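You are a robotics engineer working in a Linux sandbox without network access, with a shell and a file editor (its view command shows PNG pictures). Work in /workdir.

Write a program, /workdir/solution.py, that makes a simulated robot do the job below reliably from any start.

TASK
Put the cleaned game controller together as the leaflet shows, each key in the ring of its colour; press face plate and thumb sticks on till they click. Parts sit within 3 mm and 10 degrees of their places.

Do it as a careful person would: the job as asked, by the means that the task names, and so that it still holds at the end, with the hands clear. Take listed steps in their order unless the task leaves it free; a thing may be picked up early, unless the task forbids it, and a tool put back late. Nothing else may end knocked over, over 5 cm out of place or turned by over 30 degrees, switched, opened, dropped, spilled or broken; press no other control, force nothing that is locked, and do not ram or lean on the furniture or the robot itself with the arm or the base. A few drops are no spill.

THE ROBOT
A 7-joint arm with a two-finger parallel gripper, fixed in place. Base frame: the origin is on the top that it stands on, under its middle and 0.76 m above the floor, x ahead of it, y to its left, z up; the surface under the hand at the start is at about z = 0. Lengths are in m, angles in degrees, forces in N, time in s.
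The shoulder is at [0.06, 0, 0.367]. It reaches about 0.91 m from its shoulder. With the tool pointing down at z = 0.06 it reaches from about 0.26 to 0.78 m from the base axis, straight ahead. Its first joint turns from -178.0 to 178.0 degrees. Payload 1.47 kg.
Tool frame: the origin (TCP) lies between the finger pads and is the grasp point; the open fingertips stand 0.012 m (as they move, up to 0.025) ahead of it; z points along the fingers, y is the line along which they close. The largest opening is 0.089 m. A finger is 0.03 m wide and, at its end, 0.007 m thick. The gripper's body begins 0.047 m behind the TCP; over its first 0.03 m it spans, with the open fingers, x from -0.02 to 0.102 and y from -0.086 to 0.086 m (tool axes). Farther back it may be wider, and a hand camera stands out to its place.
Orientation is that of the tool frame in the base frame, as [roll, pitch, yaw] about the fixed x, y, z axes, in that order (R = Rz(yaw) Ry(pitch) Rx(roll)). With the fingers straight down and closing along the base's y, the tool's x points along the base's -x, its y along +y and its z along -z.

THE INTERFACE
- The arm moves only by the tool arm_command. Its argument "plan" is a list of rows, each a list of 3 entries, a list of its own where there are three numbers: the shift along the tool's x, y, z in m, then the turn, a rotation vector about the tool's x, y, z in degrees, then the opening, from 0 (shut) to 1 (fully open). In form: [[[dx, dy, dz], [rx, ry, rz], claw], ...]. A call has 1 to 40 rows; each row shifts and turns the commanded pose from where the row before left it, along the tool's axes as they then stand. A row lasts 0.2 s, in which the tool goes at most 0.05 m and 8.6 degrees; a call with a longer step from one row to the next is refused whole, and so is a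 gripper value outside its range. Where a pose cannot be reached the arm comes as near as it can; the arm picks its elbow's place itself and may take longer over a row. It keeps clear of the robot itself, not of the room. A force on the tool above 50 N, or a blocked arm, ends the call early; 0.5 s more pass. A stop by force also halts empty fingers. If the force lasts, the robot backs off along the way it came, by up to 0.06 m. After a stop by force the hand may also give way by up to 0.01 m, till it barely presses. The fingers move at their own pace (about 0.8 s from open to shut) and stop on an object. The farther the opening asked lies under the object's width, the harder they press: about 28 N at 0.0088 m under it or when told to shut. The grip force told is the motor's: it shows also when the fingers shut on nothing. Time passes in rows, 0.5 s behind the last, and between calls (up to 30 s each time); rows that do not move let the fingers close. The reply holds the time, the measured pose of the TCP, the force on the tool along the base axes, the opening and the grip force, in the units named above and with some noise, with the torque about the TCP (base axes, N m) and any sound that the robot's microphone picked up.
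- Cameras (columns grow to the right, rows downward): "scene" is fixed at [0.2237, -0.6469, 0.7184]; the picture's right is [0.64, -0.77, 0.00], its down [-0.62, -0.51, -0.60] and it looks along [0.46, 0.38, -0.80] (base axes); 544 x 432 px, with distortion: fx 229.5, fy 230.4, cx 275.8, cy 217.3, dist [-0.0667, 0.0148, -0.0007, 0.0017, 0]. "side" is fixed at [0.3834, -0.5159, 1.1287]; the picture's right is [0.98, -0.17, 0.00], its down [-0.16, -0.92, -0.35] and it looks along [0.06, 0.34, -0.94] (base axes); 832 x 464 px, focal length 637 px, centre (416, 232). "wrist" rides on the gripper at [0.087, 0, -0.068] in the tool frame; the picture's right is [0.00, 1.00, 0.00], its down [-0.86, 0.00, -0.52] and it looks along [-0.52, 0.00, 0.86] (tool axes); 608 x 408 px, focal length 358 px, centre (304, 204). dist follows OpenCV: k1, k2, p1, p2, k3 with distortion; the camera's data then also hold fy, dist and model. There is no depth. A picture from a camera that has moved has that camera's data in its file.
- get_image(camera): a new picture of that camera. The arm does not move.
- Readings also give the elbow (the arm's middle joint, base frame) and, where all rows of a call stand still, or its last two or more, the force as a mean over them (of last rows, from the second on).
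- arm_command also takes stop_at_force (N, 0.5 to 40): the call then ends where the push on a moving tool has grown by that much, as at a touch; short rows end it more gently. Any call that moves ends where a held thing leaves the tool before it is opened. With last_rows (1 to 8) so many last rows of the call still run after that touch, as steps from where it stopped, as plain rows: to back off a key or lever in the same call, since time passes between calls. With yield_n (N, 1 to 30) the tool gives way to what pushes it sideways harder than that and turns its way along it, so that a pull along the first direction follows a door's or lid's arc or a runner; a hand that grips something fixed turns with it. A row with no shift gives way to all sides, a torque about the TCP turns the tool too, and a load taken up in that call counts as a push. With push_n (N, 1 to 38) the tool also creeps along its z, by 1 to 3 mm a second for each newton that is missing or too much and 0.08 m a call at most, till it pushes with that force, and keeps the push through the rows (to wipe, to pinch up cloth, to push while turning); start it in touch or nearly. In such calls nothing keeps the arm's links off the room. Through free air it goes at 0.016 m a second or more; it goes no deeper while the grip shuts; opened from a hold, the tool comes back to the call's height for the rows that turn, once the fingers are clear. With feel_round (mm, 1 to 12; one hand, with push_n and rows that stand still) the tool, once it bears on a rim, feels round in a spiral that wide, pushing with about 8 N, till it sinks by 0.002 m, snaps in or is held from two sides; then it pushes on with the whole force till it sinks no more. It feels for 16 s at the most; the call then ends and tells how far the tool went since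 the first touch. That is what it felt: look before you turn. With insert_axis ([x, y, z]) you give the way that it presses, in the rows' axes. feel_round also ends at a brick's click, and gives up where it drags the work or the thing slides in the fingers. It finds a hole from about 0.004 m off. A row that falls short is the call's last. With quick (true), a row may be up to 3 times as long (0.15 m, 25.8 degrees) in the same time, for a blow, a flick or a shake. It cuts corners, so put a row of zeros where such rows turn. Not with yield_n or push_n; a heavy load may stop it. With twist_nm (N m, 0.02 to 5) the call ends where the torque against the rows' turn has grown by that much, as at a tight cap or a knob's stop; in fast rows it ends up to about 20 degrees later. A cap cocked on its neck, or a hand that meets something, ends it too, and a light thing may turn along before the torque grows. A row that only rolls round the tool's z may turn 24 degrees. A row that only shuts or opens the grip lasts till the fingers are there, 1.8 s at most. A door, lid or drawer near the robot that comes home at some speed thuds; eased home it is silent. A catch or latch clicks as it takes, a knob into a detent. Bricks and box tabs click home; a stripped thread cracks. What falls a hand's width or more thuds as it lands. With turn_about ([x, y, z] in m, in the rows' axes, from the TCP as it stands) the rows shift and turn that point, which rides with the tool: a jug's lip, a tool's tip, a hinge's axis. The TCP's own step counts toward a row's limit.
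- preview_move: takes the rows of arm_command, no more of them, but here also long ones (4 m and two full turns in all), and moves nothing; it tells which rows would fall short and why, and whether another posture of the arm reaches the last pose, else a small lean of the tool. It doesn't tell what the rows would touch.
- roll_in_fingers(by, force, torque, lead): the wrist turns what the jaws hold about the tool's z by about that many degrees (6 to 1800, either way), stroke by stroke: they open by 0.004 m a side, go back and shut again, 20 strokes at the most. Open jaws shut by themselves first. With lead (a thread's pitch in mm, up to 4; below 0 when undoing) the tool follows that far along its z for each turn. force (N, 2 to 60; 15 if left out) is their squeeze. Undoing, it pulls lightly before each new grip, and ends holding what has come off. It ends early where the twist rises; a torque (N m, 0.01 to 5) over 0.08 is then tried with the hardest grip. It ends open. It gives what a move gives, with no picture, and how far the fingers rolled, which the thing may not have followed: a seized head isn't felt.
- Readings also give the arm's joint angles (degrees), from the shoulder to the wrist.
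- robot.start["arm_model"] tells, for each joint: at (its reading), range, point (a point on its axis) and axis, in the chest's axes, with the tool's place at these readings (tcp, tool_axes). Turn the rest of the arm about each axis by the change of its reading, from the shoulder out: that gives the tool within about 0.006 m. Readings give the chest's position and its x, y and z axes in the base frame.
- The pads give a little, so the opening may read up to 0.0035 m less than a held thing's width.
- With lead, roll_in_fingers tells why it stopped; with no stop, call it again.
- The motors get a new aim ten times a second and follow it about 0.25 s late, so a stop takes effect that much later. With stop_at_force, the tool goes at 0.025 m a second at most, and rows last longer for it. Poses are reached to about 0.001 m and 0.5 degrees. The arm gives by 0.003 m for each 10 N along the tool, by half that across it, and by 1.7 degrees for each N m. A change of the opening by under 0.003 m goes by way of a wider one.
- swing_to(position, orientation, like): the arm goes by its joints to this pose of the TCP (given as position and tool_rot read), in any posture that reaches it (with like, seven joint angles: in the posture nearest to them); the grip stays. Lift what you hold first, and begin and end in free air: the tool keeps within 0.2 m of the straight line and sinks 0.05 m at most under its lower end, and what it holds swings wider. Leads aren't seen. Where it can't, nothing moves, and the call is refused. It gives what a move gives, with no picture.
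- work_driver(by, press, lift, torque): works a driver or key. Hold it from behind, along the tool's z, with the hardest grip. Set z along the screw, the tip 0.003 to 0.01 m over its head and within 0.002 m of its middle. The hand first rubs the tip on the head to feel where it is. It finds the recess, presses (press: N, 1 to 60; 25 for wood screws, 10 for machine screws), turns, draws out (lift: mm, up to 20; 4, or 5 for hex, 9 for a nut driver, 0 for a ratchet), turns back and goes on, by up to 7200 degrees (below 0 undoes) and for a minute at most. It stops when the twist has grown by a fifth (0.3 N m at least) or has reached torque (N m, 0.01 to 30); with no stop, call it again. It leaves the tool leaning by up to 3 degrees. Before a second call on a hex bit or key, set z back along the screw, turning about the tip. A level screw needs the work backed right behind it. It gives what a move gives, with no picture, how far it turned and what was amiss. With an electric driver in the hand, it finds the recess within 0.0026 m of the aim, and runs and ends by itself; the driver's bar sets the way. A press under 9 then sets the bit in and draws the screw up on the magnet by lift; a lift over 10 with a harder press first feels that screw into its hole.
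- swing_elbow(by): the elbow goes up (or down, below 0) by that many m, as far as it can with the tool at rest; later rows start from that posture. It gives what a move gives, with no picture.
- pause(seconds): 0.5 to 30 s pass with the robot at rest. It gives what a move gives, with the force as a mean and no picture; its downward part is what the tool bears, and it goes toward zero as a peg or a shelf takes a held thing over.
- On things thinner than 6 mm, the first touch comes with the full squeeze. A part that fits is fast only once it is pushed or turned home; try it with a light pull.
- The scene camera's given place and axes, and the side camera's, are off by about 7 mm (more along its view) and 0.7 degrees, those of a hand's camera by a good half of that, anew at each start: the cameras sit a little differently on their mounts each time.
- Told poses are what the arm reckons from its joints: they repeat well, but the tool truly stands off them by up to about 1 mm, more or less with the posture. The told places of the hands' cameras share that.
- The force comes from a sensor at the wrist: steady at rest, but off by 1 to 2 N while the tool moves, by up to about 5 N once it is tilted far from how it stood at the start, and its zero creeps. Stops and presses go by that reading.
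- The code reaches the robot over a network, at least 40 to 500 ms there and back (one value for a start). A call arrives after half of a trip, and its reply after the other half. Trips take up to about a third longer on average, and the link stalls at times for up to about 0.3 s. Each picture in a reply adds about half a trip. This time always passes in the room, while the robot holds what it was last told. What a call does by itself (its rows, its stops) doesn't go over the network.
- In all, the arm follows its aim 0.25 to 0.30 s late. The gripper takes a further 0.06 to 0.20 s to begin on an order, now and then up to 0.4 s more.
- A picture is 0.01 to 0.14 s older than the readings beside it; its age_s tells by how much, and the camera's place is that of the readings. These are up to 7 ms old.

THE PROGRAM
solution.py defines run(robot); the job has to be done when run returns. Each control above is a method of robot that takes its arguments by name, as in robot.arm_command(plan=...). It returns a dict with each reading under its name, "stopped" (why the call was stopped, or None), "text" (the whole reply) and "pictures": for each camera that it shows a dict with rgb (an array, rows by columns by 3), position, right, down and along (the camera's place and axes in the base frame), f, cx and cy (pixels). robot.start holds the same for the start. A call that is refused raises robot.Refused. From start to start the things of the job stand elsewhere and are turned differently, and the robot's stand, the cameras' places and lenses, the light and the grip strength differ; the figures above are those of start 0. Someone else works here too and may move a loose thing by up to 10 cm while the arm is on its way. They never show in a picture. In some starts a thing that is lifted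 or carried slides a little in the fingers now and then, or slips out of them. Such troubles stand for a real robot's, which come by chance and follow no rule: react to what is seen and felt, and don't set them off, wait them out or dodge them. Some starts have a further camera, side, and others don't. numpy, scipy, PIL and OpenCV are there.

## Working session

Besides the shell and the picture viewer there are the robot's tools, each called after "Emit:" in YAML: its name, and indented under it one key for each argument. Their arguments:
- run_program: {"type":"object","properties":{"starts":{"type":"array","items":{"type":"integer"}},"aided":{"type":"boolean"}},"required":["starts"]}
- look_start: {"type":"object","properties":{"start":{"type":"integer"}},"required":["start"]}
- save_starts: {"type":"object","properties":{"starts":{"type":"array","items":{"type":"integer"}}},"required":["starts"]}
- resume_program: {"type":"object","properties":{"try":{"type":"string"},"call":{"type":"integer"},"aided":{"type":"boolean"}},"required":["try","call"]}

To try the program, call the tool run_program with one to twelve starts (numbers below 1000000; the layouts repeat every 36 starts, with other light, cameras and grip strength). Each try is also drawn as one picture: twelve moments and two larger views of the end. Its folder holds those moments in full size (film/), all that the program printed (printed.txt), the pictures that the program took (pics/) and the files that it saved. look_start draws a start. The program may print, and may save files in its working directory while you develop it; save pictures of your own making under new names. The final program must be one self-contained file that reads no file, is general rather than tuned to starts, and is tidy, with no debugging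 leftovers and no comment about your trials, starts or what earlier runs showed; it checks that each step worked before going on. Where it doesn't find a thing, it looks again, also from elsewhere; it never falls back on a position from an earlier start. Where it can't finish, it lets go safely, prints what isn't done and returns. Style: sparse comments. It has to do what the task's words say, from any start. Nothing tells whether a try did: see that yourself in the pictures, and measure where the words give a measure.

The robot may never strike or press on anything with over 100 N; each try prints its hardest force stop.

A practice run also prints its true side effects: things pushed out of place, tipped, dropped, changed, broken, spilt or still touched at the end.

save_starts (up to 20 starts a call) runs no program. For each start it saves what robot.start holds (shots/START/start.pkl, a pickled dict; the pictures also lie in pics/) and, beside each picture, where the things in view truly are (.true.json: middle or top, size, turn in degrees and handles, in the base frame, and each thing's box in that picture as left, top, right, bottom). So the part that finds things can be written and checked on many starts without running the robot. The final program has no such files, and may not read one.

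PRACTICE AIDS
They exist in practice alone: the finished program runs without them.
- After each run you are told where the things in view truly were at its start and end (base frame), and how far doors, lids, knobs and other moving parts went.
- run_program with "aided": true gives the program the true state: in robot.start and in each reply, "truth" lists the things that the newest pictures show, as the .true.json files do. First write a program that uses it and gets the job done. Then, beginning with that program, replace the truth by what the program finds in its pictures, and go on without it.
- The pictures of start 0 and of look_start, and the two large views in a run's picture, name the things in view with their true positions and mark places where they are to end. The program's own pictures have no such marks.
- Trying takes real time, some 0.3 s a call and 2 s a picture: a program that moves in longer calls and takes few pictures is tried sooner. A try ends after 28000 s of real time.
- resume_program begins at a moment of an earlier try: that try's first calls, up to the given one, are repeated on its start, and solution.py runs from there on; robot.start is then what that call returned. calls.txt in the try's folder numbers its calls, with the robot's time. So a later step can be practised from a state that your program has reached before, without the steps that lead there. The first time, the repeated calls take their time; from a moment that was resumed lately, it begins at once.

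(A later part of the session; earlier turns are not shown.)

```bash
cd /workdir && cat src/a_core.py src/b_vision.py
```

```text
"""Assembles the game controller: battery, motors, cross key, push keys, face plate, thumb sticks.

Lengths are in mm and angles in degrees; poses are 4x4 matrices.
"""
import collections
import contextlib
import functools
import itertools

import cv2
import numpy as np
from scipy.ndimage import gaussian_filter1d
from scipy.optimize import least_squares
from scipy.sparse.csgraph import dijkstra
from scipy.spatial import cKDTree
from scipy.spatial.transform import Rotation


class Trouble(Exception):
    """A step did not work and may be tried again."""


class NoWay(Trouble):
    """The hand cannot get to a pose."""


class GivenUp(Exception):
    """A step has failed too often."""


# ---------------------------------------------------------------- geometry

UP = np.array([0.0, 0.0, 1.0])


def pose(shift=(0, 0, 0), turn=(0, 0, 0)):
    T = np.eye(4)
    T[:3, :3] = Rotation.from_rotvec(np.asarray(turn, float), degrees=True).as_matrix()
    T[:3, 3] = shift
    return T


def inv(T):
    out = np.eye(4)
    out[:3, :3] = T[:3, :3].T
    out[:3, 3] = -T[:3, :3].T @ T[:3, 3]
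    return out


def apply(T, points):
    return np.asarray(points, float) @ T[:3, :3].T + T[:3, 3]


def turn_of(T):
    return Rotation.from_matrix(T[:3, :3]).as_rotvec(degrees=True)


def nudged(T, shift=(0, 0, 0), turn=(0, 0, 0)):
    """T turned about its own origin and shifted, both along the base axes."""
    out = pose(T[:3, 3] + shift, turn)
    out[:3, :3] = out[:3, :3] @ T[:3, :3]
    return out


def offset(A, B):
    """The shift and turn that nudge A onto B."""
    return np.r_[B[:3, 3] - A[:3, 3], turn_of(B @ inv(A))]


def norm(v):
    return np.linalg.norm(v, axis=-1)


def unit(v):
    return v / np.maximum(norm(v), 1e-9)[..., None]


def bearing(v):
    return np.degrees(np.arctan2(v[1], v[0]))


def toward(angle):
    return np.array([np.cos(np.radians(angle)), np.sin(np.radians(angle)), 0.0])


def wrap(angle, period=360):
    return (angle + period / 2) % period - period / 2


def lean_of(T):
    return np.degrees(np.arccos(np.clip(T[2, 2], -1, 1)))


def circle(radius, centre=(0, 0), n=24):
    a = np.arange(n) * 2 * np.pi / n
    return radius * np.c_[np.cos(a), np.sin(a)] + centre


def rectangle(a, b, centre=(0, 0)):
    return np.array([(a, -b), (a, b), (-a, b), (-a, -b)], float) + centre


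def plus(a, b, centre=(0, 0)):
    arm = np.array([(a, -b), (a, b), (b, b)], float)
    quarter = np.array([[0, 1], [-1, 0]])
    return np.vstack([arm @ np.linalg.matrix_power(quarter, k) for k in range(4)]) + centre


def level(outline, z):
    return np.c_[outline, np.full(len(outline), float(z))]


def prism(outline, z0, z1):
    return np.vstack([level(outline, z0), level(outline, z1)])


def corners(boxes):
    """The corners of a box, or of several, each given by its limits along x, y and z."""
    return np.asarray(boxes, float)[..., list(itertools.product((0, 1), (2, 3), (4, 5)))].reshape(-1, 3)


def along(loop, spacing, seen=None):
    """Points spread evenly along a closed polyline, or along its image `seen`, and its direction at each."""
    seen = loop if seen is None else seen
    side, lengths = np.roll(loop, -1, 0) - loop, norm(np.roll(seen, -1, 0) - seen)
    ends = np.cumsum(lengths)
    n = max(4, int(round(ends[-1] / spacing)))
    s = (np.arange(n) + 0.5) * ends[-1] / n
    k = np.searchsorted(ends, s)
    return loop[k] + side[k] * (1 - (ends[k] - s) / lengths[k])[:, None], unit(side[k])


def skin(outline, z0, z1, spacing):
    """Points over the sides and the top of an upright prism."""
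    rim, contour = np.vstack([outline, along(outline, spacing)[0]]), np.float32(outline)
    grid = itertools.product(*(np.arange(a, b, spacing) for a, b in zip(outline.min(0), outline.max(0))))
    top = np.array([p for p in grid if cv2.pointPolygonTest(contour, p, False) > 0]).reshape(-1, 2)
    return np.vstack([level(top, z1)] + [level(rim, z) for z in np.linspace(z0, z1, int((z1 - z0) / spacing) + 2)])


# ---------------------------------------------------------------- the arm

SHOULDER = np.array([60.0, 0.0, 367.0])
FULL_OPEN = 88.8
CAMERA_MOUNT = pose((87, 0, -68)) @ pose(turn=(0, 0, 90)) @ pose(turn=(-31.1, 0, 0))
OVERHEAD = 31.1  # the tool's tilt at which its camera looks straight down
LINK_RADIUS = 50.0
LEVERS = np.array([8, 8, 7, 7, 4, 4, 2.0])  # about how far the hand goes for a degree of each joint


def tool_pose(position, heading, tilt=0.0):
    """Fingers down, camera facing `heading`; a positive tilt leans the hand that way too."""
    return pose(position, (0, 0, heading)) @ pose(turn=(0, 180 + tilt, 0))


def heading_of(T):
    return bearing(T[:3, 1]) - 90


def azimuth(T):
    return bearing(T[:3, 3] - SHOULDER)


def line(A, B, step=35.0):
    d = offset(A, B)
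    n = int(max(norm(d[:3]) / step, norm(d[3:]) / 7.5)) + 1
    return [nudged(A, d[:3] * k / n, d[3:] * k / n) for k in range(1, n + 1)]


def tip_reach(opening):
    """How far the fingertips stand ahead of the TCP."""
    return np.interp(opening, [0, 15, 27, 40, 53, 62, 71, 80, 88.8],
                     [24.8, 25.3, 25.1, 24.1, 22.3, 20.6, 18.5, 15.7, 12.2])


def finger_boxes(opening):
    w, tip = opening / 2, tip_reach(opening)
    right = [(-15.3, 15.3, w, w + 7, tip - 50, tip), (-8.5, 8.5, w, w + 14.5, tip - 50, tip - 8.5),
             (-14, 14, w, w + 24, tip - 66, tip - 46)]
    return right + [(a, b, -d, -c, e, f) for a, b, c, d, e, f in right]


def hand_boxes(opening):
    links = 62 + 0.28 * opening
    return np.array(finger_boxes(opening) + [
        (-14, 14, -links, links, -100, -42), (-24, 24, -52, 52, -85, -47), (-38, 38, -55, 55, -150, -85),
        (-60, -30, -24, 24, -128, -83), (30, 90, -8, 8, -130, -85), (73, 113, -16, 16, -102, -58),
        (-46, 46, -62, 62, -180, -150), (-48, 48, -48, 48, -295, -180)])


class Chain:
    """The arm's kinematics; each method takes or gives one posture a row."""

    def __init__(self, start):
        model, chest = start["arm_model"], np.array(start["chest position"]) * 1000
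        self.at, self.limits = np.array(model["at"]), np.array(model["range"])
        self.points, self.axes = np.array(model["point"]) * 1000 + chest, unit(np.array(model["axis"]))
        self.tool = pose(np.array(model["tcp"]) * 1000 + chest)
        self.tool[:3, :3] = Rotation.from_matrix(np.array(model["tool_axes"]).T).as_matrix()

    def place(self, joints):
        """The tool's poses, and a point on each joint's axis with its direction."""
        n = len(joints)
        turns = (self.axes * (joints - self.at)[..., None]).reshape(-1, 3)
        turns = Rotation.from_rotvec(turns, degrees=True).as_matrix().reshape(n, 7, 3, 3)
        T, points, axes = np.tile(np.eye(4), (n, 1, 1)), np.empty((n, 7, 3)), np.empty((n, 7, 3))
        for k, (point, axis) in enumerate(zip(self.points, self.axes)):
            points[:, k], axes[:, k] = T[:, :3, :3] @ point + T[:, :3, 3], T[:, :3, :3] @ axis
            T[:, :3, :3] = T[:, :3, :3] @ turns[:, k]
            T[:, :3, 3] = points[:, k] - T[:, :3, :3] @ point
        return T @ self.tool, points, axes

    def links(self, joints):
        """Centres of balls that cover the elbow, the forearm and the wrist."""
        _, points, axes = self.place(joints)
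        elbow, wrist, hinge, forearm = points[:, 3], points[:, 5], axes[:, 3], axes[:, 4]
        return np.stack([elbow + 30 * hinge, elbow - 25 * hinge, elbow - 80 * hinge, wrist - 250 * forearm - 60 * hinge,
                         wrist - 280 * forearm, wrist - 220 * forearm, wrist - 120 * forearm, wrist + 20 * axes[:, 5],
                         wrist - 45 * axes[:, 5], points[:, 6] - 105 * axes[:, 6]], 1)

    def postures(self, goal):
        """Postures that put the tool at the goal, for a range of settings of the last joint."""
        twist = np.r_[-24:25:4, 30:131:10, -130:-29:10]
        out = bearing(apply(goal, (0, 0, -247)) - SHOULDER)
        joints = np.array([out, 25, 0, 140, 0, 25, 180 + out - heading_of(goal)]) \
            + np.outer(twist, (-0.5, 0, 0.4, 0, -0.7, 0, 1))
        for _ in range(16):
            T, points, axes = self.place(joints)
            turn = Rotation.from_matrix(goal[:3, :3] @ T[:, :3, :3].transpose(0, 2, 1)).as_rotvec(degrees=True)
            error = np.c_[goal[:3, 3] - T[:, :3, 3], 4 * turn]
            J = np.dstack([np.radians(np.cross(axes, T[:, None, :3, 3] - points)), 4 * axes])[:, :6]
            step = np.linalg.solve(J @ J.transpose(0, 2, 1) + 0.002 * np.eye(6), J @ error[..., None])[..., 0]
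            joints[:, :6] += step / np.maximum(1, np.abs(step).max(1, keepdims=True) / 25)
        joints = wrap(joints[norm(error) < 0.2])
        flipped = np.abs(joints[:, 2]) > 90
        joints[flipped] = wrap(joints[flipped] * (1, -1, 1, 1, 1, 1, 1) + (180, 0, 180, 0, 0, 0, 0))
        inside = (joints > self.limits[:, 0] + 5) & (joints < self.limits[:, 1] - 5)
        folded = (np.abs(joints[:, 2]) > 55) & (joints[:, 3] > 160)
        return joints[inside.all(1) & ~folded & (joints[:, 3] > 45) & (joints[:, 5] < 115)]


class Arm:
    def __init__(self, robot):
        self.robot, self.chain, self.clicks = robot, Chain(robot.start), 0
        self.read(robot.start)
        self.asked = self.opening

    def read(self, reply):
        self.reply = reply
        self.tool = pose(np.array(reply["position"]) * 1000)
        self.tool[:3, :3] = Rotation.from_euler("xyz", reply["tool_rot"], degrees=True).as_matrix()
        self.opening = reply["width"] * 1000
        self.joints = np.array(reply["joint angles"])
        self.clicks += any(sound in str(reply.get("heard")) for sound in ("snap", "click"))
        return reply

    def swing(self, joints):
        """Goes by the joints, in legs short enough to stay on the straight way between the postures."""
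        way = np.linspace(self.joints, joints, int(np.abs(joints - self.joints)[:6].max() / 45) + 2)
        for first, last in zip(way, way[1:]):
            self.leg(first, last)

    def leg(self, first, last):
        T = self.chain.place(last[None])[0][0]
        angles = Rotation.from_matrix(T[:3, :3]).as_euler("xyz", degrees=True)
        try:
            self.read(self.robot.swing_to(position=(T[:3, 3] / 1000).tolist(), orientation=angles.tolist(),
                                          like=last.tolist()))
        except self.robot.Refused:
            if np.abs(last - first).max() < 15:
                raise
            note("halved", first, last)
            self.leg(first, (first + last) / 2)
            self.leg((first + last) / 2, last)
        if self.reply["stopped"]:
            raise Trouble(self.reply["stopped"])

    def rows(self, poses):
        claw = float(np.clip(self.asked / FULL_OPEN, 0, 1))
        steps = [inv(A) @ B for A, B in zip([self.tool] + poses, poses)]
        return [[(S[:3, 3] / 1000).tolist(), turn_of(S).tolist(), claw] for S in steps]

    def follow(self, poses, **guards):
        """Moves through the poses; tells whether a guard ended the move at a touch."""
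        rows = self.rows(poses)
        for k in range(0, len(rows), 40):
            reply = self.read(self.robot.arm_command(plan=rows[k:k + 40], **guards))
            stopped = reply["stopped"]
            if stopped and guards and "as was asked" in stopped:
                return True
            if stopped:
                raise Trouble(stopped)
            if "out of reach" in reply["text"] and norm(offset(self.tool, poses[:k + 40][-1])[:3]) > 4:
                raise Trouble("a pose is out of reach")
        return False

    def push(self, force, poses):
        """Moves through the poses while it pushes down with the force."""
        down = (-self.tool[2, :3]).tolist()
        stopped = self.read(self.robot.arm_command(plan=self.rows(poses), push_n=force, insert_axis=down))["stopped"]
        if stopped and "left the tool" in stopped:
            raise Trouble(stopped)

    def straight(self, goal, step=35.0, **guards):
        return self.follow(line(self.tool, goal, step), **guards)

    def grip(self, opening):
        self.asked = opening
        self.follow([self.tool] * 3)


# ---------------------------------------------------------------- pictures and edge fitting

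def sample(image, pixels, border=0):
    pixels = np.asarray(pixels, np.float32)
    return cv2.remap(image, pixels[..., 0], pixels[..., 1], cv2.INTER_LINEAR, borderValue=border)


def edge_field(rgb):
    """The directions of a picture's edges as doubled angles; weak edges and soft shadows count less."""
    fine, soft = (np.gradient(cv2.GaussianBlur(np.log(rgb + 30), (0, 0), blur), axis=(0, 1)) for blur in (0.9, 2.5))
    sharp = (np.hypot(*map(norm, fine)) - np.hypot(*map(norm, soft))).clip(0)[..., None] ** 2
    dy, dx = fine
    field = unit(np.dstack([(dx * dx - dy * dy).sum(2), (2 * dx * dy).sum(2)])) * sharp / (sharp + 0.016 ** 2)
    return cv2.GaussianBlur(np.float32(field), (0, 0), 0.6)


class Picture:
    """A wrist picture with the tool pose at which it was taken."""

    def __init__(self, data, tool, opening, mount):
        self.rgb = np.asarray(data["rgb"], np.float32)
        self.f, self.centre = data["f"], np.array([data["cx"], data["cy"]])
        self.tool, self.opening = tool, opening
        self.field = edge_field(self.rgb)
        self.camera = self.tool @ mount
        self.to_camera = inv(self.camera)
        self.eye = self.camera[:3, 3]
        self.fingers = self.mask([apply(self.tool, corners(b)) for b in finger_boxes(self.opening)], 2)
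        self.contrast = np.float32(~self.fingers)

    def project(self, points):
        p = apply(self.to_camera, points)
        return self.centre + self.f * p[..., :2] / np.maximum(p[..., 2:], 5.0)

    def normals(self, points, tangents):
        return unit((self.project(points + 0.1 * tangents) - self.project(points))[:, ::-1] * (-1, 1))

    def on_level(self, pixel, z):
        ray = (pixel - self.centre) / self.f @ self.camera[:3, :2].T + self.camera[:3, 2]
        return self.eye + ray * (z - self.eye[2]) / np.minimum(ray[..., 2:], -0.01)

    def ground(self, z):
        """The point at height z behind each pixel."""
        return self.on_level(np.dstack(np.indices(self.rgb.shape[:2])[::-1]), z)

    def mask(self, pieces, grow=0):
        """The pixels covered by convex pieces."""
        out = np.zeros(self.rgb.shape[:2], np.uint8)
        for piece in pieces:
            ahead = piece[apply(self.to_camera, piece)[:, 2] > 20]
            if len(ahead) > 2:
                cv2.fillConvexPoly(out, cv2.convexHull(np.round(self.project(ahead) * 8).astype(np.int32)), 1, shift=3)
        return cv2.dilate(out, np.ones((2 * grow + 1,) * 2, np.uint8)) > 0

    def shows(self, pixels, hidden=None):
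        hidden = self.fingers if hidden is None else hidden | self.fingers
        h, w = hidden.shape
        u, v = np.round(pixels).astype(int).T
        inside = (u > 3) & (u < w - 4) & (v > 3) & (v < h - 4)
        return inside & ~hidden[v.clip(0, h - 1), u.clip(0, w - 1)]

    def colours(self, points):
        """The colours at those of the points that show."""
        pixels = self.project(points)
        return sample(self.rgb, pixels[None])[0, self.shows(pixels)]

    def profiles(self, pixels, normals, steps):
        at = (pixels[:, None] + steps[:, None] * normals[:, None]).astype(np.float32)
        return cv2.remap(self.rgb, at[..., 0], at[..., 1], cv2.INTER_CUBIC, borderMode=cv2.BORDER_REPLICATE)


def find_edges(shape, picture, pixels, normals, reach):
    """Distance along each normal to the best edge within reach, and that edge's strength."""
    steps = np.arange(-reach - 2, reach + 2.01, 0.25)
    slope = shape.slope(picture.profiles(pixels, normals, steps))
    peak = (slope >= np.roll(slope, 1, 1)) & (slope >= np.roll(slope, -1, 1)) & (np.abs(steps) <= reach)
    score = np.where(peak, slope * np.exp(-0.5 * (steps / reach) ** 2), 0)
    row, i = np.arange(len(pixels)), score.argmax(1).clip(1, len(steps) - 2)
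    a, b, c = slope[row, i - 1], slope[row, i], slope[row, i + 1]
    return steps[i] + 0.125 * ((a - c) / np.minimum(a - 2 * b + c, -1e-6)).clip(-1, 1), score[row, i]


def fit(shape, start, pictures, spread, reaches=(4, 3, 2, 1.5, 1.5), hide=(), axes=np.eye(3)):
    """Moves a shape from its start pose onto the edges in the pictures.

    `spread` says how far it may shift and turn along `axes`, `hide` lists pieces that may cover it.
    Gives the pose and the share of the shape's edges that were found there.
    """
    T, share = start, 0.0
    basis = np.kron(np.eye(2), axes)
    prior = basis @ np.diag(1 / np.square(np.asarray(spread, float))) @ basis.T
    hidden = [p.mask(hide, 2) for p in pictures]
    for reach in reaches:
        slopes, gaps, found = [], [], []
        for picture, covered in zip(pictures, hidden):
            points, normals = shape.edges(T, picture)
            seen = picture.shows(picture.project(points), covered)
            if seen.sum() < 4:
                continue
            points, normals = points[seen], normals[seen]
            pixels = picture.project(points)
            gap, strength = find_edges(shape, picture, pixels, normals, reach)
            rate = np.stack([((picture.project(points + 0.1 * e) - pixels) * normals).sum(1) * 10
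                             for e in np.eye(3)], 1)
            slopes.append(np.c_[rate, np.radians(np.cross(points - T[:3, 3], rate))])
            gaps.append(gap)
            found.append(strength > 1)
        if sum(map(len, gaps)) < 12:
            return T, 0.0
        J, gap, found = np.vstack(slopes), np.concatenate(gaps), np.concatenate(found)
        drift, step = offset(start, T), np.zeros(6)
        for scale in np.geomspace(reach, 0.15 * reach, 6):
            weight = found / (1 + ((gap - J @ step) / scale) ** 2) / (0.5 * reach) ** 2
            step = np.linalg.solve(J.T @ (J * weight[:, None]) + prior, J.T @ (gap * weight) - prior @ drift)
        T = nudged(T, step[:3], step[3:])
        share = np.mean(found & (np.abs(gap - J @ step) < 0.6))
    return T, share


class Face:
    """The bright top of the shell or the plate, given as loops with the bright side on their left."""

    def __init__(self, loops, spacing=2.0):
        self.points, self.tangents = (np.vstack(x) for x in zip(*(along(loop, spacing) for loop in loops)))

    def edges(self, T, picture):
        points = apply(T, self.points)
        return points, picture.normals(points, self.tangents @ T[:3, :3].T)

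    @staticmethod
    def slope(colours):
        return -gaussian_filter1d(colours.max(2), 2, axis=1, order=1) / 0.7


def find_drawing(picture, drawing, z, features):
    """The likeliest poses of a flat drawing (2 mm a pixel) at height z; `features` gives the like for pixels."""
    middle = picture.on_level(picture.centre, z)
    grid = (np.arange(340) - 170) * 2.0
    top_view = features(picture.project(middle + np.dstack(np.meshgrid(grid, grid) + (np.zeros((340, 340)),))))
    half, peaks = (len(drawing) - 1) / 2, []
    for yaw in range(0, 360, 4):
        turned = cv2.warpAffine(drawing, cv2.getRotationMatrix2D((half, half), -yaw, 1), drawing.shape[:2],
                                borderMode=cv2.BORDER_REPLICATE)
        _, match, _, at = cv2.minMaxLoc(cv2.matchTemplate(np.float32(top_view), turned, cv2.TM_CCOEFF_NORMED))
        peaks.append((match, yaw, *at))
    return [pose(middle + (2 * (u + half - 170), 2 * (v + half - 170), 0), (0, 0, yaw))
            for _, yaw, u, v in sorted(peaks, reverse=True)[:12]]


def tones(rgb):
    logs = np.log(rgb + 8)
    grey = logs.mean(2)
    return np.dstack([logs - grey[..., None], 0.3 * (grey - cv2.GaussianBlur(grey, (0, 0), 8))])


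def best_fit(shape, starts, *how):
    """The best of the fits from several starts; a good one ends the search."""
    best = np.eye(4), 0.0
    for start in starts:
        best = max(best, fit(shape, start, *how), key=lambda found: found[1])
        if best[1] > 0.8:
            break
    return best


def find_mat(pictures):
    """The rough pose of the blue mat from pictures with told camera places, and how much of it shows."""
    grid = np.dstack(np.meshgrid(np.arange(-200, 1000, 5.0), np.arange(-750, 750, 5.0), 6.0))
    blue = np.zeros(grid.shape[:2], np.float32)
    for data in pictures:
        p = (grid - np.array(data["position"]) * 1000) @ np.array([data["right"], data["down"], data["along"]]).T
        ray = (p[..., :2] / np.maximum(p[..., 2:], 1)).clip(-2, 2)
        k1, k2 = data.get("dist", (0, 0))[:2]
        square = norm(ray)[..., None] ** 2
        pixels = (data["cx"], data["cy"]) + data["f"] * ray * (1 + k1 * square + k2 * square ** 2)
        logs = np.log(sample(cv2.GaussianBlur(np.float32(data["rgb"]), (0, 0), 1), pixels) + 8)
        blue = np.maximum(blue, ((logs[..., 2] - logs[..., 0] - 0.3) / 0.25).clip(0, 1))
    best = []
    for yaw in range(0, 180, 2):
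        stencil = np.zeros((141, 141), np.float32)
        for grow, value in ((35, -2), (0, 1)):
            outline = apply(pose(turn=(0, 0, yaw)), level(rectangle(270 + grow, 110 + grow), 0))[:, :2]
            cv2.fillPoly(stencil, [np.round(outline / 5 + 70).astype(np.int32)], value)
        _, match, _, at = cv2.minMaxLoc(cv2.filter2D(blue, -1, stencil, borderType=cv2.BORDER_CONSTANT))
        best.append((match / np.sum(stencil > 0), yaw, *at))
    match, yaw, u, v = max(best)
    facing_robot = grid[v, u] @ toward(yaw + 90) > 0
    return pose(grid[v, u], (0, 0, yaw if facing_robot else yaw - 180)), match


def draw(ground, patches):
    image = np.full((360, 360, 3), ground, np.uint8)
    for outline, colour in patches:
        cv2.fillPoly(image, [np.round(outline * 2 + 179.5).astype(np.int32)], colour)
    return cv2.resize(image, (90, 90), interpolation=cv2.INTER_AREA).astype(np.float32)
```

```bash
cd /workdir && cat src/c_things.py src/d_parts.py
```

```text
# ---------------------------------------------------------------- the controller
# The shell's frame: origin under its middle, x toward the push keys, y away from the grips.

HALF_OUTLINE = np.array([
    (0, -15.6), (19.7, -15.6), (28.1, -16.8), (33.6, -20.3), (39.2, -27.3), (43.1, -32.8), (48.6, -41.3),
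    (53.0, -45.8), (58.4, -47.8), (64.7, -48.3), (70.0, -46.7), (73.8, -43.2), (76.9, -37.5), (78.8, -30.0),
    (79.4, -20.3), (79.3, -14.1), (78.8, -3.7), (77.6, 8.5), (76.5, 16.9), (74.8, 26.0), (71.9, 34.0),
    (67.6, 40.5), (62.4, 45.2), (55.9, 48.0), (48.1, 47.9), (39.8, 46.0), (30.0, 44.0), (20.1, 43.1),
    (9.7, 42.3), (0, 42.1)])
OUTLINE = np.vstack([HALF_OUTLINE, HALF_OUTLINE[-2:0:-1] * (-1, 1)])
RIM_POINTS, RIM_TANGENTS = along(OUTLINE, 3.0)
INNER_RIM = RIM_POINTS + 2.75 * RIM_TANGENTS[:, ::-1] * (-1, 1)
RINGS = [(36.5, 19.15), (63.5, 19.15), (50.0, 32.65), (50.0, 5.65)]
POSTS = [(-19.0, -0.85), (19.0, -0.85)]
WELLS = [(-62.0, -28.9), (62.0, -28.9)]
BAY, CROSS = (0.0, 25.0), (-50.0, 19.15)
MAT_TOP, BOARD, RIM, PLATE_THICK = 6.0, 12.0, 18.0, 9.0

SHELL = Face([level(OUTLINE, RIM), level(INNER_RIM[::-1], RIM),
              level(plus(15.8, 7.0, CROSS), 17.6), level(plus(13.95, 5.1, CROSS)[::-1], 17.6)]
             + [level(circle(7.7, c), 17.7) for c in RINGS] + [level(circle(5.65, c)[::-1], 17.7) for c in RINGS]
             + [level(rectangle(7.1, 7.1, c), 17.4) for c in POSTS])
SHELL_SOLID = np.vstack([skin(OUTLINE, 0, BOARD, 3)] + [skin(circle(2, c, 8), 17, 31, 2) for c in POSTS]
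                        + [SHELL.points, SHELL.points - 3 * UP])
PLATE_HOLES = [circle(6.5, c) for c in RINGS + POSTS] + [plus(14.55, 5.73, CROSS)]
PLATE_FACE = Face([level(loop, PLATE_THICK / 2) for loop in [OUTLINE] + [hole[::-1] for hole in PLATE_HOLES]])
SHELL_DRAWING = tones(draw((55, 85, 120), [
    (OUTLINE, (165, 165, 165)), (INNER_RIM, (45, 95, 55)), *((rectangle(7, 7, c), (165, 165, 165)) for c in POSTS),
    (rectangle(18, 10, BAY), (100, 100, 100)), *((circle(8.5, c), (90, 90, 90)) for c in WELLS)]))
PLATE_DRAWING = draw(0, [(OUTLINE, 255), *((hole, 0) for hole in PLATE_HOLES)])[..., 0]


def shell_guesses(picture):
    smooth = cv2.GaussianBlur(picture.rgb, (0, 0), 0.8)
    rims = find_drawing(picture, SHELL_DRAWING, MAT_TOP + RIM, lambda pixels: tones(sample(smooth, pixels, (90,) * 3)))
    return [nudged(T, (rise - RIM) * UP) for T in rims for rise in (0, 4, -4)]


# ---------------------------------------------------------------- the bench
# Its frame is the shell's as that lies in its jig, with the origin on the mat.

MAT = rectangle(270, 110, (0, 6))
SHELF_FRONT, SHELF_UNDERSIDE, WALL_RAIL = -18.0, 694.0, 285.0
BENCH_FRONT = -350.0
RACK, RACK_TOP = rectangle(71, 11.5, (182, -58.7)), 5.0
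RACK_HOLES = np.array([(x, -58.7) for x in (125, 163, 201, 239)])
PEGS = [skin(circle(1.5, c, 4), 0, 10, 3) for c in ((135, 66), (185, 66))]
JIG = [skin(rectangle(*size), 0, 10, 3) for size in
       ((5, 22.5, (-85, -10.5)), (5, 22.5, (85, -10.5)), (15, 5.5, (0, 49)), (20, 5, (0, -21)))]
FURNISHINGS = [points - MAT_TOP * UP for points in (
    np.vstack([[(x, -35 + 0.57 * z, z) for x in np.arange(285, 700, 12) for z in np.linspace(0, 265, 28)],  # leaflet
               [(285, y, z) for z in np.linspace(0, 265, 28) for y in np.arange(-35 + 0.57 * z, 160, 10)]]),
    skin(circle(62, (-25, 237)), 0, 147, 12), skin(circle(14, (-80, 228), 8), 120, 147, 12),  # jug, spout
    skin(np.array([(30, 239), (83, 249), (80, 264), (27, 254.0)]), 20, 140, 10),  # handle
    skin(circle(38, (-165, 181)), 0, 12, 12), skin(circle(18, (-165, 181)), 0, 90, 12),  # funnel
    skin(circle(45, (-235, 281)), 0, 185, 15), skin(circle(135, (-400, 221)), 0, 100, 20))]  # soap, bowl
SCALE = skin(rectangle(85, 110, (245, 245)), -MAT_TOP, 13, 6)
ROBOT_BASE = [skin(rectangle(142, 172, (0, 30)), 68, 100, 12), skin(circle(70, (60, 0)), 100, 420, 20),
              skin(circle(135), 0, 68, 20), skin(circle(32, (-85, 174)), 100, 900, 25)]


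def ground_at(bench, points):
    """The height of the bench top, the mat or the rack under each point."""
    p = apply(inv(bench), points)[..., :2]
    on_mat, on_rack = (((p > box[3]) & (p < box[1])).all(-1) for box in (MAT, RACK))
    in_hole = norm(p[..., None, :] - RACK_HOLES).min(-1) < 6.5
    return bench[2, 3] + MAT_TOP * (on_mat - 1) + RACK_TOP * (on_rack & ~in_hole)


class Room:
    """Obstacles as points, each with the margin that the hand keeps, a height to stay above, and grasps to shun."""

    def __init__(self, bench, things, floor, shunned):
        self.bench, self.floor, self.shunned = bench, floor, shunned
        groups = [(apply(bench, np.vstack(FURNISHINGS)), 7), (np.vstack(ROBOT_BASE), 13), (apply(bench, SCALE), 2.5),
                  (apply(bench, np.vstack(PEGS + JIG + [skin(RACK, 0, RACK_TOP, 3), level(along(MAT, 3)[0], 0)])), 1), *things]
        self.points = np.vstack([g for g, _ in groups]).T.copy()
        self.margins = np.concatenate([np.full(len(g), m) for g, m in groups])
        self.large = cKDTree(np.vstack([g for g, _ in groups[:3]]))

    def clearances(self, tool, boxes, shifts):
        """The room round boxes that ride with the tool, for each of several shifts along the tool's axes."""
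        ends, moves = apply(tool, corners(boxes)), shifts @ tool[:3, :3].T
        low = ends[ends[:, 2] <= max(ends[:, 2].min(), self.floor + 35 - moves[:, 2].min())] + moves[:, None]
        least = (low[..., 2] - ground_at(self.bench, low).clip(self.floor)).min(1)
        least = least.clip(None, min(20.0, WALL_RAIL + 40 - apply(inv(self.bench), ends)[:, 1].max()))
        near = ((self.points > (ends.min(0) + moves.min(0) - 30)[:, None])
                & (self.points < (ends.max(0) + moves.max(0) + 30)[:, None])).all(0)
        points, margins = tool[:3, :3].T @ (self.points[:, near] - tool[:3, 3:]), self.margins[near]
        first, last, shifts = shifts.min(0)[:, None], shifts.max(0)[:, None], np.float32(shifts.T[..., None])
        for box in boxes[..., None]:
            before, beyond = box[0::2] - points, points - box[1::2]
            close = np.maximum(before + first, beyond - last).max(0) - margins < (12 if len(least) == 1 else 4)
            if close.any():
                before, beyond = (np.float32(gaps[:, None, close] - margins[close]) for gaps in (before, beyond))
                least = np.minimum(least, np.maximum(before + shifts, beyond - shifts).max(0).min(1))
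        return least

    def clearance(self, tool, opening, load=()):
        """The room round the hand, and round the boxes that bound its load."""
        return self.clearances(tool, np.vstack([hand_boxes(opening), *load]), np.zeros((1, 3)))[0]

    def headroom(self, links):
        """The room round each of the links' balls."""
        p = apply(inv(self.bench), links)
        beyond = (SHELF_FRONT, SHELF_UNDERSIDE) - p[..., 1:]
        shelf = norm(beyond.clip(0)) + beyond.max(-1).clip(None, 0)
        return np.min([shelf, WALL_RAIL - p[..., 1], self.large.query(links)[0]], axis=0) - LINK_RADIUS


def postures_for(arm, goal, room):
    """The postures at the goal that keep the links clear, the easiest first, and how strained that one is."""
    joints = arm.chain.postures(goal)
    if not len(joints):
        return joints, np.inf
    size, headroom = np.abs(joints), room.headroom(arm.chain.links(joints)).min(1)
    strains = (size - (0, 60, 0, 167, 70, 0, 155)).clip(0) @ (0, 1, 0.3, 2, 1, 0, 0.5) + 0.1 * size[:, 4]
    strains += (size[:, 1] - 45).clip(0) * size[:, 2] / 25
    strains = np.where(headroom > 20, strains + (42 - headroom).clip(0), np.inf)
    return joints[np.argsort(strains)[:np.isfinite(strains).sum()]], strains.min()


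def ducked(arm, joints, room):
    """Postures on a way that takes the links ever farther from the shelf and the wall."""
    steps = np.array([(*step, 0, 0, 0) for step in itertools.product((-3, 0, 3), repeat=4)])
    for _ in range(6):
        options = (joints + steps).clip(*(arm.chain.limits + (5, -5)).T)
        joints = options[np.exp(-room.headroom(arm.chain.links(options)) / 10).sum(1).argmin()]
        yield joints


def route(arm, goal, room, load, wide):
    """Postures to pass through on a clear way to the goal posture, or None; a wide way turns the hand high up."""
    nodes = [arm.joints, goal]
    opening = max(arm.opening, arm.asked)
    ends, at_ends = arm.chain.place(np.array(nodes))[0], room.headroom(arm.chain.links(np.array(nodes)))
    hand_needs = min(7.0, *(room.clearance(T, opening, load) - 0.5 for T in ends))

    def toll(a, b):
        """What a leg costs beyond its length: more the nearer the links come to anything, endless if it is blocked."""
        way = np.linspace(nodes[a], nodes[b], int(np.abs((nodes[b] - nodes[a]) * LEVERS).max() / 14) + 3)
        headroom = room.headroom(arm.chain.links(way)).min(0)
        headroom[headroom > at_ends[a:min(b + 1, 2)].min(0, initial=np.inf) - 1] = np.inf
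        if headroom.min() < 18 or any(room.clearance(T, opening, load) < hand_needs for T in arm.chain.place(way)[0]):
            return np.inf
        return 40 * max(0, 35 - headroom.min())

    if not wide and not toll(0, 1):
        return [goal]
    front = bearing(apply(room.bench, (60, -150, 0)) - SHOULDER)
    for T, end in zip(ends, nodes[:2]):
        stops = [tool_pose(SHOULDER * (1, 1, 0) + 350 * toward(angle) + z * UP, angle + 180)
                 for angle in (front - 55, front, azimuth(T)) for z in ((210,) if wide else (max(T[2, 3], 90), 210))]
        nodes += [np.r_[joints[:6], end[6].clip(-170, 170)] for stop in stops for joints in postures_for(arm, stop, room)[0][:1]]
        for rise in () if wide else (20, 50, 110):
            raised = postures_for(arm, nudged(T, rise * UP), room)[0]
            nodes += [*raised[:1], *sorted(raised, key=lambda joints: norm((joints - end) * LEVERS))[:1]]
        nodes += [np.r_[max(joints[0] - away, -170), joints[1:]]
                  for joints in (end, *list(ducked(arm, end, room))[1::3]) for away in (0, 30, 60) if away or joints is not end]
    lengths = 60 + norm((np.array(nodes)[:, None] - nodes) * LEVERS)
    costs, checked = lengths.copy(), set()
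    while True:
        distance, onward = dijkstra(costs, indices=1, return_predecessors=True)
        if np.isinf(distance[0]):
            return None
        path = [0]
        while path[-1] != 1:
            path.append(onward[path[-1]])
        leg = next((leg for leg in map(tuple, np.sort([path[:-1], path[1:]], 0).T) if leg not in checked), None)
        if leg is None:
            return [nodes[k] for k in path[1:]]
        checked.add(leg)
        costs[leg] = costs[leg[::-1]] = lengths[leg] + toll(*leg)


# ---------------------------------------------------------------- the loose parts

OVERTURN = pose(turn=(180, 0, 0))


def lathe(*profile):
    return np.vstack([level(circle(radius), z) for radius, z in profile])


def block(a, b, height):
    return np.vstack([level(rectangle(a - 1.2, b - 1.2), 0), prism(rectangle(a, b), 1.2, height)])


class Kind:
    """A sort of part: convex pieces, with the origin moved to their middle.

    `tint` is its colour as log(red / green) and log(blue / green), `period` the turn after which it looks the same
    (0 if round), and `rests` the ways it can lie, each a roll about its axis and then a tilt, upright first.
    A grip is the pose of the patch between the pads, its half sizes along x and z, and the part's width there.
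    """

    def __init__(self, name, pieces, tint, contrast, period, rests, grips, top=None):
        self.name, self.tint, self.contrast, self.period = name, np.array(tint), contrast, period
        self.half = max(p[:, 2].max() for p in pieces) / 2
        self.pieces = [p - self.half * UP for p in pieces]
        self.points = np.vstack(self.pieces)
        self.radius = norm(self.points).max()
        self.solid = np.vstack([skin(cv2.convexHull(np.float32(p[:, :2]))[:, 0], p[:, 2].min(), p[:, 2].max(), 3)
                                for p in self.pieces])
        self.top = None if top is None else along(level(top, self.half), 1.0)
        self.rests = [self.resting(*rest) for rest in rests]
        self.grips = [(nudged(patch, -self.half * UP), *sizes) for patch, *sizes in grips]
        self.likes = np.array([pose(turn=(0, 0, turn)) for turn in range(0, 360, period or 15)])

    def grounded(self, T):
        """The pose, shifted so that the part stands on the origin's level, over it."""
        return nudged(T, -T[:3, 3] - (self.points @ T[2, :3]).min() * UP)

    def resting(self, roll, tilt):
        return self.grounded(pose(turn=(0, tilt, 0)) @ pose(turn=(0, 0, roll)))

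    def headings(self, rest):
        return np.arange(0, 360, 15) if abs(rest[2, 2]) < 0.99 else np.arange(0, self.period or 1, 10)

    def edges(self, T, picture):
        """Points of the outline and of the top's rim, with their normals in the picture."""
        pieces = [apply(T, p) for p in self.pieces]
        hulls = [p[cv2.convexHull(np.float32(picture.project(p)), returnPoints=False)[:, 0]] for p in pieces]
        spacing = 0.7 * picture.f / norm(T[:3, 3] - picture.eye)
        loops = [along(hull, spacing, picture.project(hull)) for hull in hulls]
        if len(hulls) == 2:
            for k, other in enumerate(picture.project(hull) for hull in hulls[::-1]):
                outward = unit(np.roll(other, -1, 0) - other)[:, ::-1] * (1, -1)
                free = ((picture.project(loops[k][0])[:, None] - other) * outward).sum(2).max(1) > -0.05
                loops[k] = loops[k][0][free], loops[k][1][free]
        if self.top and T[:3, 2] @ (picture.eye - apply(T, self.half * UP)) > 0:
            loops.append((apply(T, self.top[0]), self.top[1] @ T[:3, :3].T))
        points, tangents = (np.vstack(x) for x in zip(*loops))
        return points, picture.normals(points, tangents)

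    @staticmethod
    def slope(colours):
        return norm(gaussian_filter1d(colours, 2, axis=1, order=1)) / 0.7

    def off_colour(self, tint):
        """How far colours are from this kind's, which glare may pale."""
        palest = 1 if norm(self.tint) < 0.3 else 0.9 if self.tint[1] > 0 else 0.45
        depth = np.clip(tint @ self.tint / norm(self.tint) ** 2, palest, 1.5)
        return norm(tint - depth[..., None] * self.tint)

    def righted(self, T, pictures):
        """The pose, turned over if the pictures show that the part is the other way up."""
        return T

    def in_hand(self, held, picture):
        """The pose in the tool's frame as the picture shows it, and whether it is sure enough to go on with."""
        # One view cannot tell a slide along the fingers from one across them, so both count as the latter.
        starts = [picture.tool @ nudged(held, (slide, 0, 0)) for slide in (0, 3, -3, 6, -6)]
        seen, share = best_fit(self, starts, [picture], (0.7, 0.1, 0.3, 0.1, 2, 0.1), (6, 4, 3, 2, 1.5, 1.5), (),
                               picture.tool[:3, :3])
        slid = offset(held, inv(picture.tool) @ seen)
        note("in hand", slid[[0, 2, 4]], share)
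        if share < 0.4:
            return held, False
        return inv(picture.tool) @ seen, norm(slid[:3]) < 2.5 and norm(slid[3:]) < 7


class Battery(Kind):
    """The battery, whose top is told from its underside by the print."""

    def righted(self, T, pictures):
        grid = np.dstack(np.meshgrid(np.arange(-15, 15, 0.5), np.arange(-7, 7, 0.5), self.half))
        for side in (T, T @ OVERTURN):
            faces = [sample(p.rgb[..., 0], p.project(apply(side, grid))) + 8 for p in pictures
                     if side[:3, 2] @ unit(p.eye - side[:3, 3]) > 0.6]
            ink = [np.percentile(1 - f / cv2.morphologyEx(f, cv2.MORPH_CLOSE, np.ones((7, 7))), 96) for f in faces]
            if ink:
                return side if max(ink) > 0.17 else side @ OVERTURN
        return T


class Plate(Kind):
    """The face plate, which is told by its top alone."""

    edges = PLATE_FACE.edges

    @staticmethod
    def slope(colours):
        return Face.slope(colours[..., 2:])

    def in_hand(self, held, picture):
        slides = sorted(itertools.product((0, 4, -4, 8, -8), (0, 4, -4), (0, 6, -6, 12, -12)), key=norm)
        starts = [picture.tool @ nudged(held, (x, 0, z), (0, pitch, 0)) for x, z, pitch in slides]
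        seen, share = best_fit(self, starts, [picture], (3, 0.2, 3, 0.15, 5, 0.3), (12, 9, 6, 4, 3, 2, 1.5, 1.5), (),
                               picture.tool[:3, :3])
        note("in hand", offset(held, inv(picture.tool) @ seen), share)
        return (inv(picture.tool) @ seen, True) if share > 0.6 else (held, False)


KEYS = [Kind(f"{colour} key", [lathe((4.2, 0), (5.4, 1.2), (5.4, 17.4), (3.6, 19.8), (1.0, 20.5))], tint, contrast, 0,
             [(0, 0), (0, 90)], [(pose(9.3 * UP), 0, 8.1, 10.8), (pose(10.25 * UP, (90, 0, 0)), 1, 1, 20.5)])
        for colour, tint, contrast in (("blue", (-0.36, 0.5), 0.28), ("red", (0.86, -0.09), 0.5),
                                       ("yellow", (0.17, -1.07), 0.5), ("green", (-0.64, -0.53), 0.5))]
BATTERY = Battery("battery", [block(17.9, 9.9, 13)], (0.41, -0.84), 0.45, 180, [(0, 0), (90, 90), (0, 90)],
                  [(pose(7.1 * UP, 90 * UP), 9.9, 5.9, 35.8), (pose(7.1 * UP), 17.9, 5.9, 19.8)], rectangle(17.9, 9.9))
MOTOR = Kind("motor", [lathe((6.8, 0), (8, 1.2), (8, 11.8), (6.9, 13))], (-0.03, 0), 0.13, 0, [(0, 0), (0, 90)],
             [(pose(6.5 * UP), 0, 5.3, 16), (pose(6.5 * UP, (90, 0, 0)), 4.8, 4.8, 13)], circle(6.9))
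CROSS_KEY = Kind("cross key", [block(13.2, 4.45, 20), block(4.45, 13.2, 20)], (-0.04, 0.1), 0.24, 90,
                 [(0, 0), (0, 90), (45, 90)],
                 [(pose(10.6 * UP), 4.45, 9.4, 26.4), (pose(10.6 * UP, 45 * UP), 6.2, 9.4, 25)], plus(13.2, 4.45))
STICK = Kind("thumb stick", [lathe((4.55, 0), (4.55, 17)), lathe((9.4, 17), (9.4, 24.2), (8.8, 24.9))], (-0.04, 0.1),
             0.24, 0, [(0, 0), (0, 90), (0, 74.5), (0, 180)], [(pose(20.6 * UP), 0, 3.6, 18.8), (pose(6 * UP), 0, 6, 9.1)])
PLATE = Plate("face plate", [prism(OUTLINE, 0, PLATE_THICK)], (0, 0.01), 0, 360, [(0, 0)],
              [(pose((0, 13.5, 4.5), turn * UP), 12, 4.5, 58.2) for turn in (0, 180)])
PLATE.solid = skin(OUTLINE, -PLATE.half, PLATE.half, 3)
KINDS = [*KEYS, BATTERY, MOTOR, CROSS_KEY, STICK]


class Part:
    def __init__(self, kind, T, share, sure=False):
        self.kind, self.pose, self.share, self.sure = kind, T, share, sure
        self.centre = T[:3, 3]
        self.pieces = [apply(T, p) for p in kind.pieces]


def tint_of(rgb, white):
    logs = np.log(rgb + 8) - np.log(white + 8)
    return logs[..., ::2] - logs[..., 1:2]


def standing_out(picture, bench, covers):
    """How much each pixel differs from the bare rack, mat or bench top; nothing where these are covered."""
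    size = picture.f / picture.eye[2]
    smooth = cv2.GaussianBlur(picture.rgb, (0, 0), 0.7 * size)
    rack, mat = (picture.mask([apply(bench, skin(*box, 30))]) for box in ((RACK, 0, RACK_TOP), (MAT, -MAT_TOP, 0)))
    holes = picture.mask([apply(bench, level(circle(6, c), RACK_TOP)) for c in RACK_HOLES])
    searched = ~picture.fingers & ~picture.mask(covers, 2) & (apply(inv(bench), picture.ground(0))[..., 1] > BENCH_FRONT)
    contrast = np.ones(mat.shape)
    for surface in (rack & ~holes, mat & (holes | ~rack), ~mat):
        if (surface & searched).any():
            alone = np.where((surface & searched)[..., None], smooth, np.median(smooth[surface & searched], 0))
            around = np.float32(cv2.medianBlur(np.uint8(alone), 2 * int(32 * size) + 1))
            shade = np.abs(np.log((smooth[..., 1] + 8) / (around[..., 1] + 8)))
            differs = norm(tint_of(smooth, around)) + 0.3 * shade.clip(0, 0.5)
            contrast = np.where(cv2.dilate(np.uint8(surface), np.ones((5, 5))), np.minimum(contrast, differs), contrast)
    return contrast * searched


def spots(picture, contrast):
    """The middles of the patches that stand out and have edges on several sides."""
    size = picture.f / picture.eye[2]
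    contrast = cv2.morphologyEx(np.float32(contrast), cv2.MORPH_OPEN, np.ones((int(4 * size),) * 2))
    contrast = cv2.GaussianBlur(contrast, (0, 0), 3 * size)
    edged = cv2.GaussianBlur(norm(picture.field), (0, 0), 7 * size) - norm(cv2.GaussianBlur(picture.field, (0, 0), 7 * size))
    peaks = (contrast == cv2.dilate(contrast, np.ones((int(12 * size),) * 2))) & (contrast > 0.06) & (edged > 0.05)
    return np.argwhere(peaks)[:, ::-1]


def doubled(normals):
    return np.c_[normals[:, 0] ** 2 - normals[:, 1] ** 2, 2 * normals.prod(1)]


def guesses(kind, rests, picture, pixel, floor, white):
    """For each rest, the pose near a pixel that best matches the picture's edges and colours."""
    cell = picture.f / norm(picture.on_level(pixel, floor) - picture.eye)
    reach, half = int(10 + 0.5 * kind.radius), int(1.4 * kind.radius)
    steps = np.arange(-half - reach, half + reach + 1) * cell
    patch = sample(cv2.blur(picture.rgb, (int(cell / 2) * 2 + 1,) * 2), np.dstack(np.meshgrid(steps, steps)) + pixel)
    scene = np.float32(np.dstack([edge_field(patch), np.exp(-(kind.off_colour(tint_of(patch, white)) / 0.17) ** 2)]))
    for rest in rests:
        z, best = floor + rest[2, 3], []
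        for heading in kind.headings(rest):
            T = nudged(rest, picture.on_level(pixel, z) - rest[:3, 3], (0, 0, heading))
            points, normals = kind.edges(T, picture)
            cells = np.round((picture.project(points) - pixel) / cell + half).astype(np.int32).clip(0, 2 * half)
            inside = cv2.fillConvexPoly(np.zeros((2 * half + 1,) * 2, np.float32), cv2.convexHull(cells), 1)
            stencil = inside[..., None] * np.float32([0, 0, 0.5]) / inside.sum()
            np.add.at(stencil[..., :2], (cells[:, 1], cells[:, 0]), doubled(normals) / len(cells))
            _, match, _, at = cv2.minMaxLoc(cv2.matchTemplate(scene, stencil, cv2.TM_CCORR))
            middle = picture.on_level(pixel + (np.array(at) - reach) * cell, z)
            best.append((match, kind, rest, nudged(T, middle - T[:3, 3])))
        yield max(best, key=lambda b: b[0])


def support(kind, T, pictures):
    """How well the pictures' edges bear out a part's outline, up to 1."""
    votes = []
    for picture in pictures:
        points, normals = kind.edges(T, picture)
        pixels = picture.project(points)
        seen = picture.shows(pixels)
        if seen.mean() > 0.4:
            votes += list((sample(picture.field, pixels[None, seen])[0] * doubled(normals[seen])).sum(1))
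    return np.mean(votes or [0])


def likeness(kind, T, pictures, white):
    """How well the pictures bear out a part's outline and colour, up to 1."""
    insides = [picture.mask([apply(T, 0.9 * p) for p in kind.pieces]) & (picture.contrast > 0) for picture in pictures]
    colours = np.vstack([picture.rgb[inside] for picture, inside in zip(pictures, insides)])
    if len(colours) < 30 or kind.off_colour(np.median(tint_of(colours, white), 0)) > 0.21:
        return 0.0
    contrast = np.median(np.concatenate([picture.contrast[inside] for picture, inside in zip(pictures, insides)]))
    return support(kind, T, pictures) * min(1, contrast / kind.contrast) ** 2


def footings(kind, rest, T, eye, pictures, bench):
    """Fits a part seen from the eye at T: on each level near it, and leaning from one level to the other."""
    ring = level(circle(15, n=12), 0)
    levels = ground_at(bench, T[:3, 3] + ring)
    doubt = 0.06 * (rest is not kind.rests[0])

    def at(floor):
        return nudged(T, (T[:3, 3] - eye) * (floor + rest[2, 3] - T[2, 3]) / (T[2, 3] - eye[2]))

    for floor in np.unique(levels):
        fitted = fit(kind, at(floor), pictures, (3, 3, 0.4, 0.2, 0.2, 10))[0]
        if ground_at(bench, fitted[:3, 3] + ring / 6).max() == floor:
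            yield fitted, doubt
    if np.ptp(levels):
        uphill = unit((levels - levels.mean()) @ ring)
        fitted = fit(kind, nudged(at(levels.min() + 3), turn=16 * np.cross(uphill, UP)), pictures, (3, 3, 2, 6, 6, 10))[0]
        if abs(lean_of(fitted) - lean_of(rest)) > 6:
            yield fitted, doubt + 0.04


def recognise(pictures, bench, white, covers, wanted=lambda point: True, known=()):
    """The parts that the pictures show, the surest first; those known from before have a head start."""
    found, tried = [], []
    for picture in pictures:
        picture.contrast = standing_out(picture, bench, covers)
    for part in known:
        fitted = fit(part.kind, part.pose, pictures, (3, 3, 0.4, 0.2, 0.2, 10))[0]
        found.append(Part(part.kind, fitted, likeness(part.kind, fitted, pictures, white) + 0.03))
    for picture in pictures:
        smooth = cv2.blur(picture.rgb, (5, 5))
        for pixel in spots(picture, picture.contrast):
            point, tint = picture.on_level(pixel, 14), tint_of(smooth[pixel[1], pixel[0]], white)
            options = [guess for kind in KINDS if wanted(point) and kind.off_colour(tint) < 0.28
                       for guess in guesses(kind, kind.rests, picture, pixel, ground_at(bench, point), white)]
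            for match, kind, rest, T in options:
                if match < 0.45 or any(r is rest and norm(offset(U, T)[:3]) < 1.5 for r, U in tried) \
                        or likeness(kind, T, [picture], white) < 0.15:
                    continue
                tried.append((rest, T))
                found += [Part(kind, fitted, likeness(kind, fitted, pictures, white) - doubt)
                          for fitted, doubt in footings(kind, rest, T, picture.eye, pictures, bench)]
    parts, taken = [], False
    for part in sorted((p for p in found if p.share > 0.25), key=lambda p: -p.share):
        area = np.array([picture.mask(part.pieces) for picture in pictures])
        if (area & taken).sum() < 0.4 * area.sum():
            parts.append(part)
            taken = taken | area
    return parts


def plate_in(picture, bench, white):
    """The face plate in a picture, whether flat on the ground or askew on something, or None."""
    tints = tint_of(cv2.GaussianBlur(picture.rgb, (0, 0), 1), white)
    whiteness = np.float32(np.exp(-(norm(tints) / 0.12) ** 2) * ~picture.fingers)

    def plausible(T):
        face = picture.project(apply(T, PLATE.solid[PLATE.solid[:, 2] == PLATE.half]))
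        return (picture.shows(picture.project(PLATE.edges(T, picture)[0])).mean() > 0.6
                and sample(whiteness, face[None])[0, picture.shows(face)].mean() > 0.55)

    def outlines(z):
        tops = find_drawing(picture, PLATE_DRAWING, z, lambda pixels: sample(whiteness, pixels).clip(0.1))
        return list(filter(plausible, (nudged(T, -PLATE.half * UP) for T in tops)))

    def grounded(T):
        z = ground_at(bench, apply(T, PLATE.points)).max() + PLATE.half
        return nudged(T, picture.on_level(picture.project(T[:3, 3]), z) - T[:3, 3])

    flat = [grounded(T) for T in outlines(MAT_TOP / 2 + PLATE_THICK)]
    T, share = best_fit(PLATE, flat, [picture], (9, 9, 0.5, 0.3, 0.3, 4), (6, 4, 3, 2, 1.5, 1.5))
    if share < 0.85:
        tilted = [T @ pose(turn=(*lean, 0)) for z in (20, 42) for T in outlines(z)[:4]
                  for lean in ((0, 0), (0, 9), (0, -9), (12, 0), (-12, 0))]
        askew = best_fit(PLATE, tilted, [picture], (15, 15, 15, 9, 9, 9), (12, 9, 6, 4, 3, 2, 1.5, 1.5))
        T, share = askew if askew[1] > share + 0.05 else (T, share)
    note("plate", *([apply(inv(bench), T[:3, 3]), lean_of(T), share, plausible(T)] if share else []))
    return Part(PLATE, T, share) if share > 0.55 and plausible(T) else None


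def changes(picture, earlier, z, region):
    """The points at height z within a region where the picture differs from an earlier one, the plainest first."""
    size, ground = picture.f / (picture.eye[2] - z), picture.ground(z)
    now, then = (np.log(cv2.GaussianBlur(rgb, (0, 0), 1) + 15) for rgb in (picture.rgb, sample(earlier.rgb, earlier.project(ground))))
    searched = picture.mask([region]) & ~picture.fingers & ~earlier.fingers
    differs = now - then - np.median((now - then)[searched], 0)
    differs = (norm(differs - differs.mean(2, keepdims=True)) + 0.5 * np.abs(differs.mean(2))) * searched
    differs = cv2.morphologyEx(np.float32(differs), cv2.MORPH_OPEN, np.ones((int(3.5 * size),) * 2))
    differs = cv2.GaussianBlur(differs, (0, 0), 4 * size)
    peaks = (differs == cv2.dilate(differs, np.ones((int(24 * size),) * 2))) & (differs > 0.05)
    note("changes", np.sort(differs[peaks])[::-1] * 100)
    return ground[peaks][np.argsort(-differs[peaks])]


def tumbled(kind, pictures, eye, point, white):
    """The likeliest pose of a part that lies anyhow near the line of sight from the eye through the point, or None."""
    rests = [kind.resting(roll, tilt) for tilt in range(0, 181 if kind is STICK or kind in KEYS else 91, 18)
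             for roll in np.arange(0, (kind.period if tilt else 0) or 1, 22.5)]
    found = []
    for picture in pictures:
        options = guesses(kind, rests, picture, picture.project(point), point[2] - 6, white)
        rays = [[nudged(T, step * unit(T[:3, 3] - picture.eye)) for step in range(-16, 17, 2)]
                for *_, T in sorted(options, key=lambda option: -option[0])]
        rays = [[T for T in ray if norm(np.cross(T[:3, 3] - point, unit(point - eye))) < kind.radius + 2] for ray in rays]
        for ray in list(filter(None, rays))[:6]:
            T = fit(kind, max(ray, key=lambda U: support(kind, U, pictures)), pictures, (3, 3, 3, 12, 12, 12))[0]
            found.append(Part(kind, kind.righted(T, pictures), likeness(kind, T, pictures, white), True))
    return max(found, key=lambda part: part.share, default=None)
```

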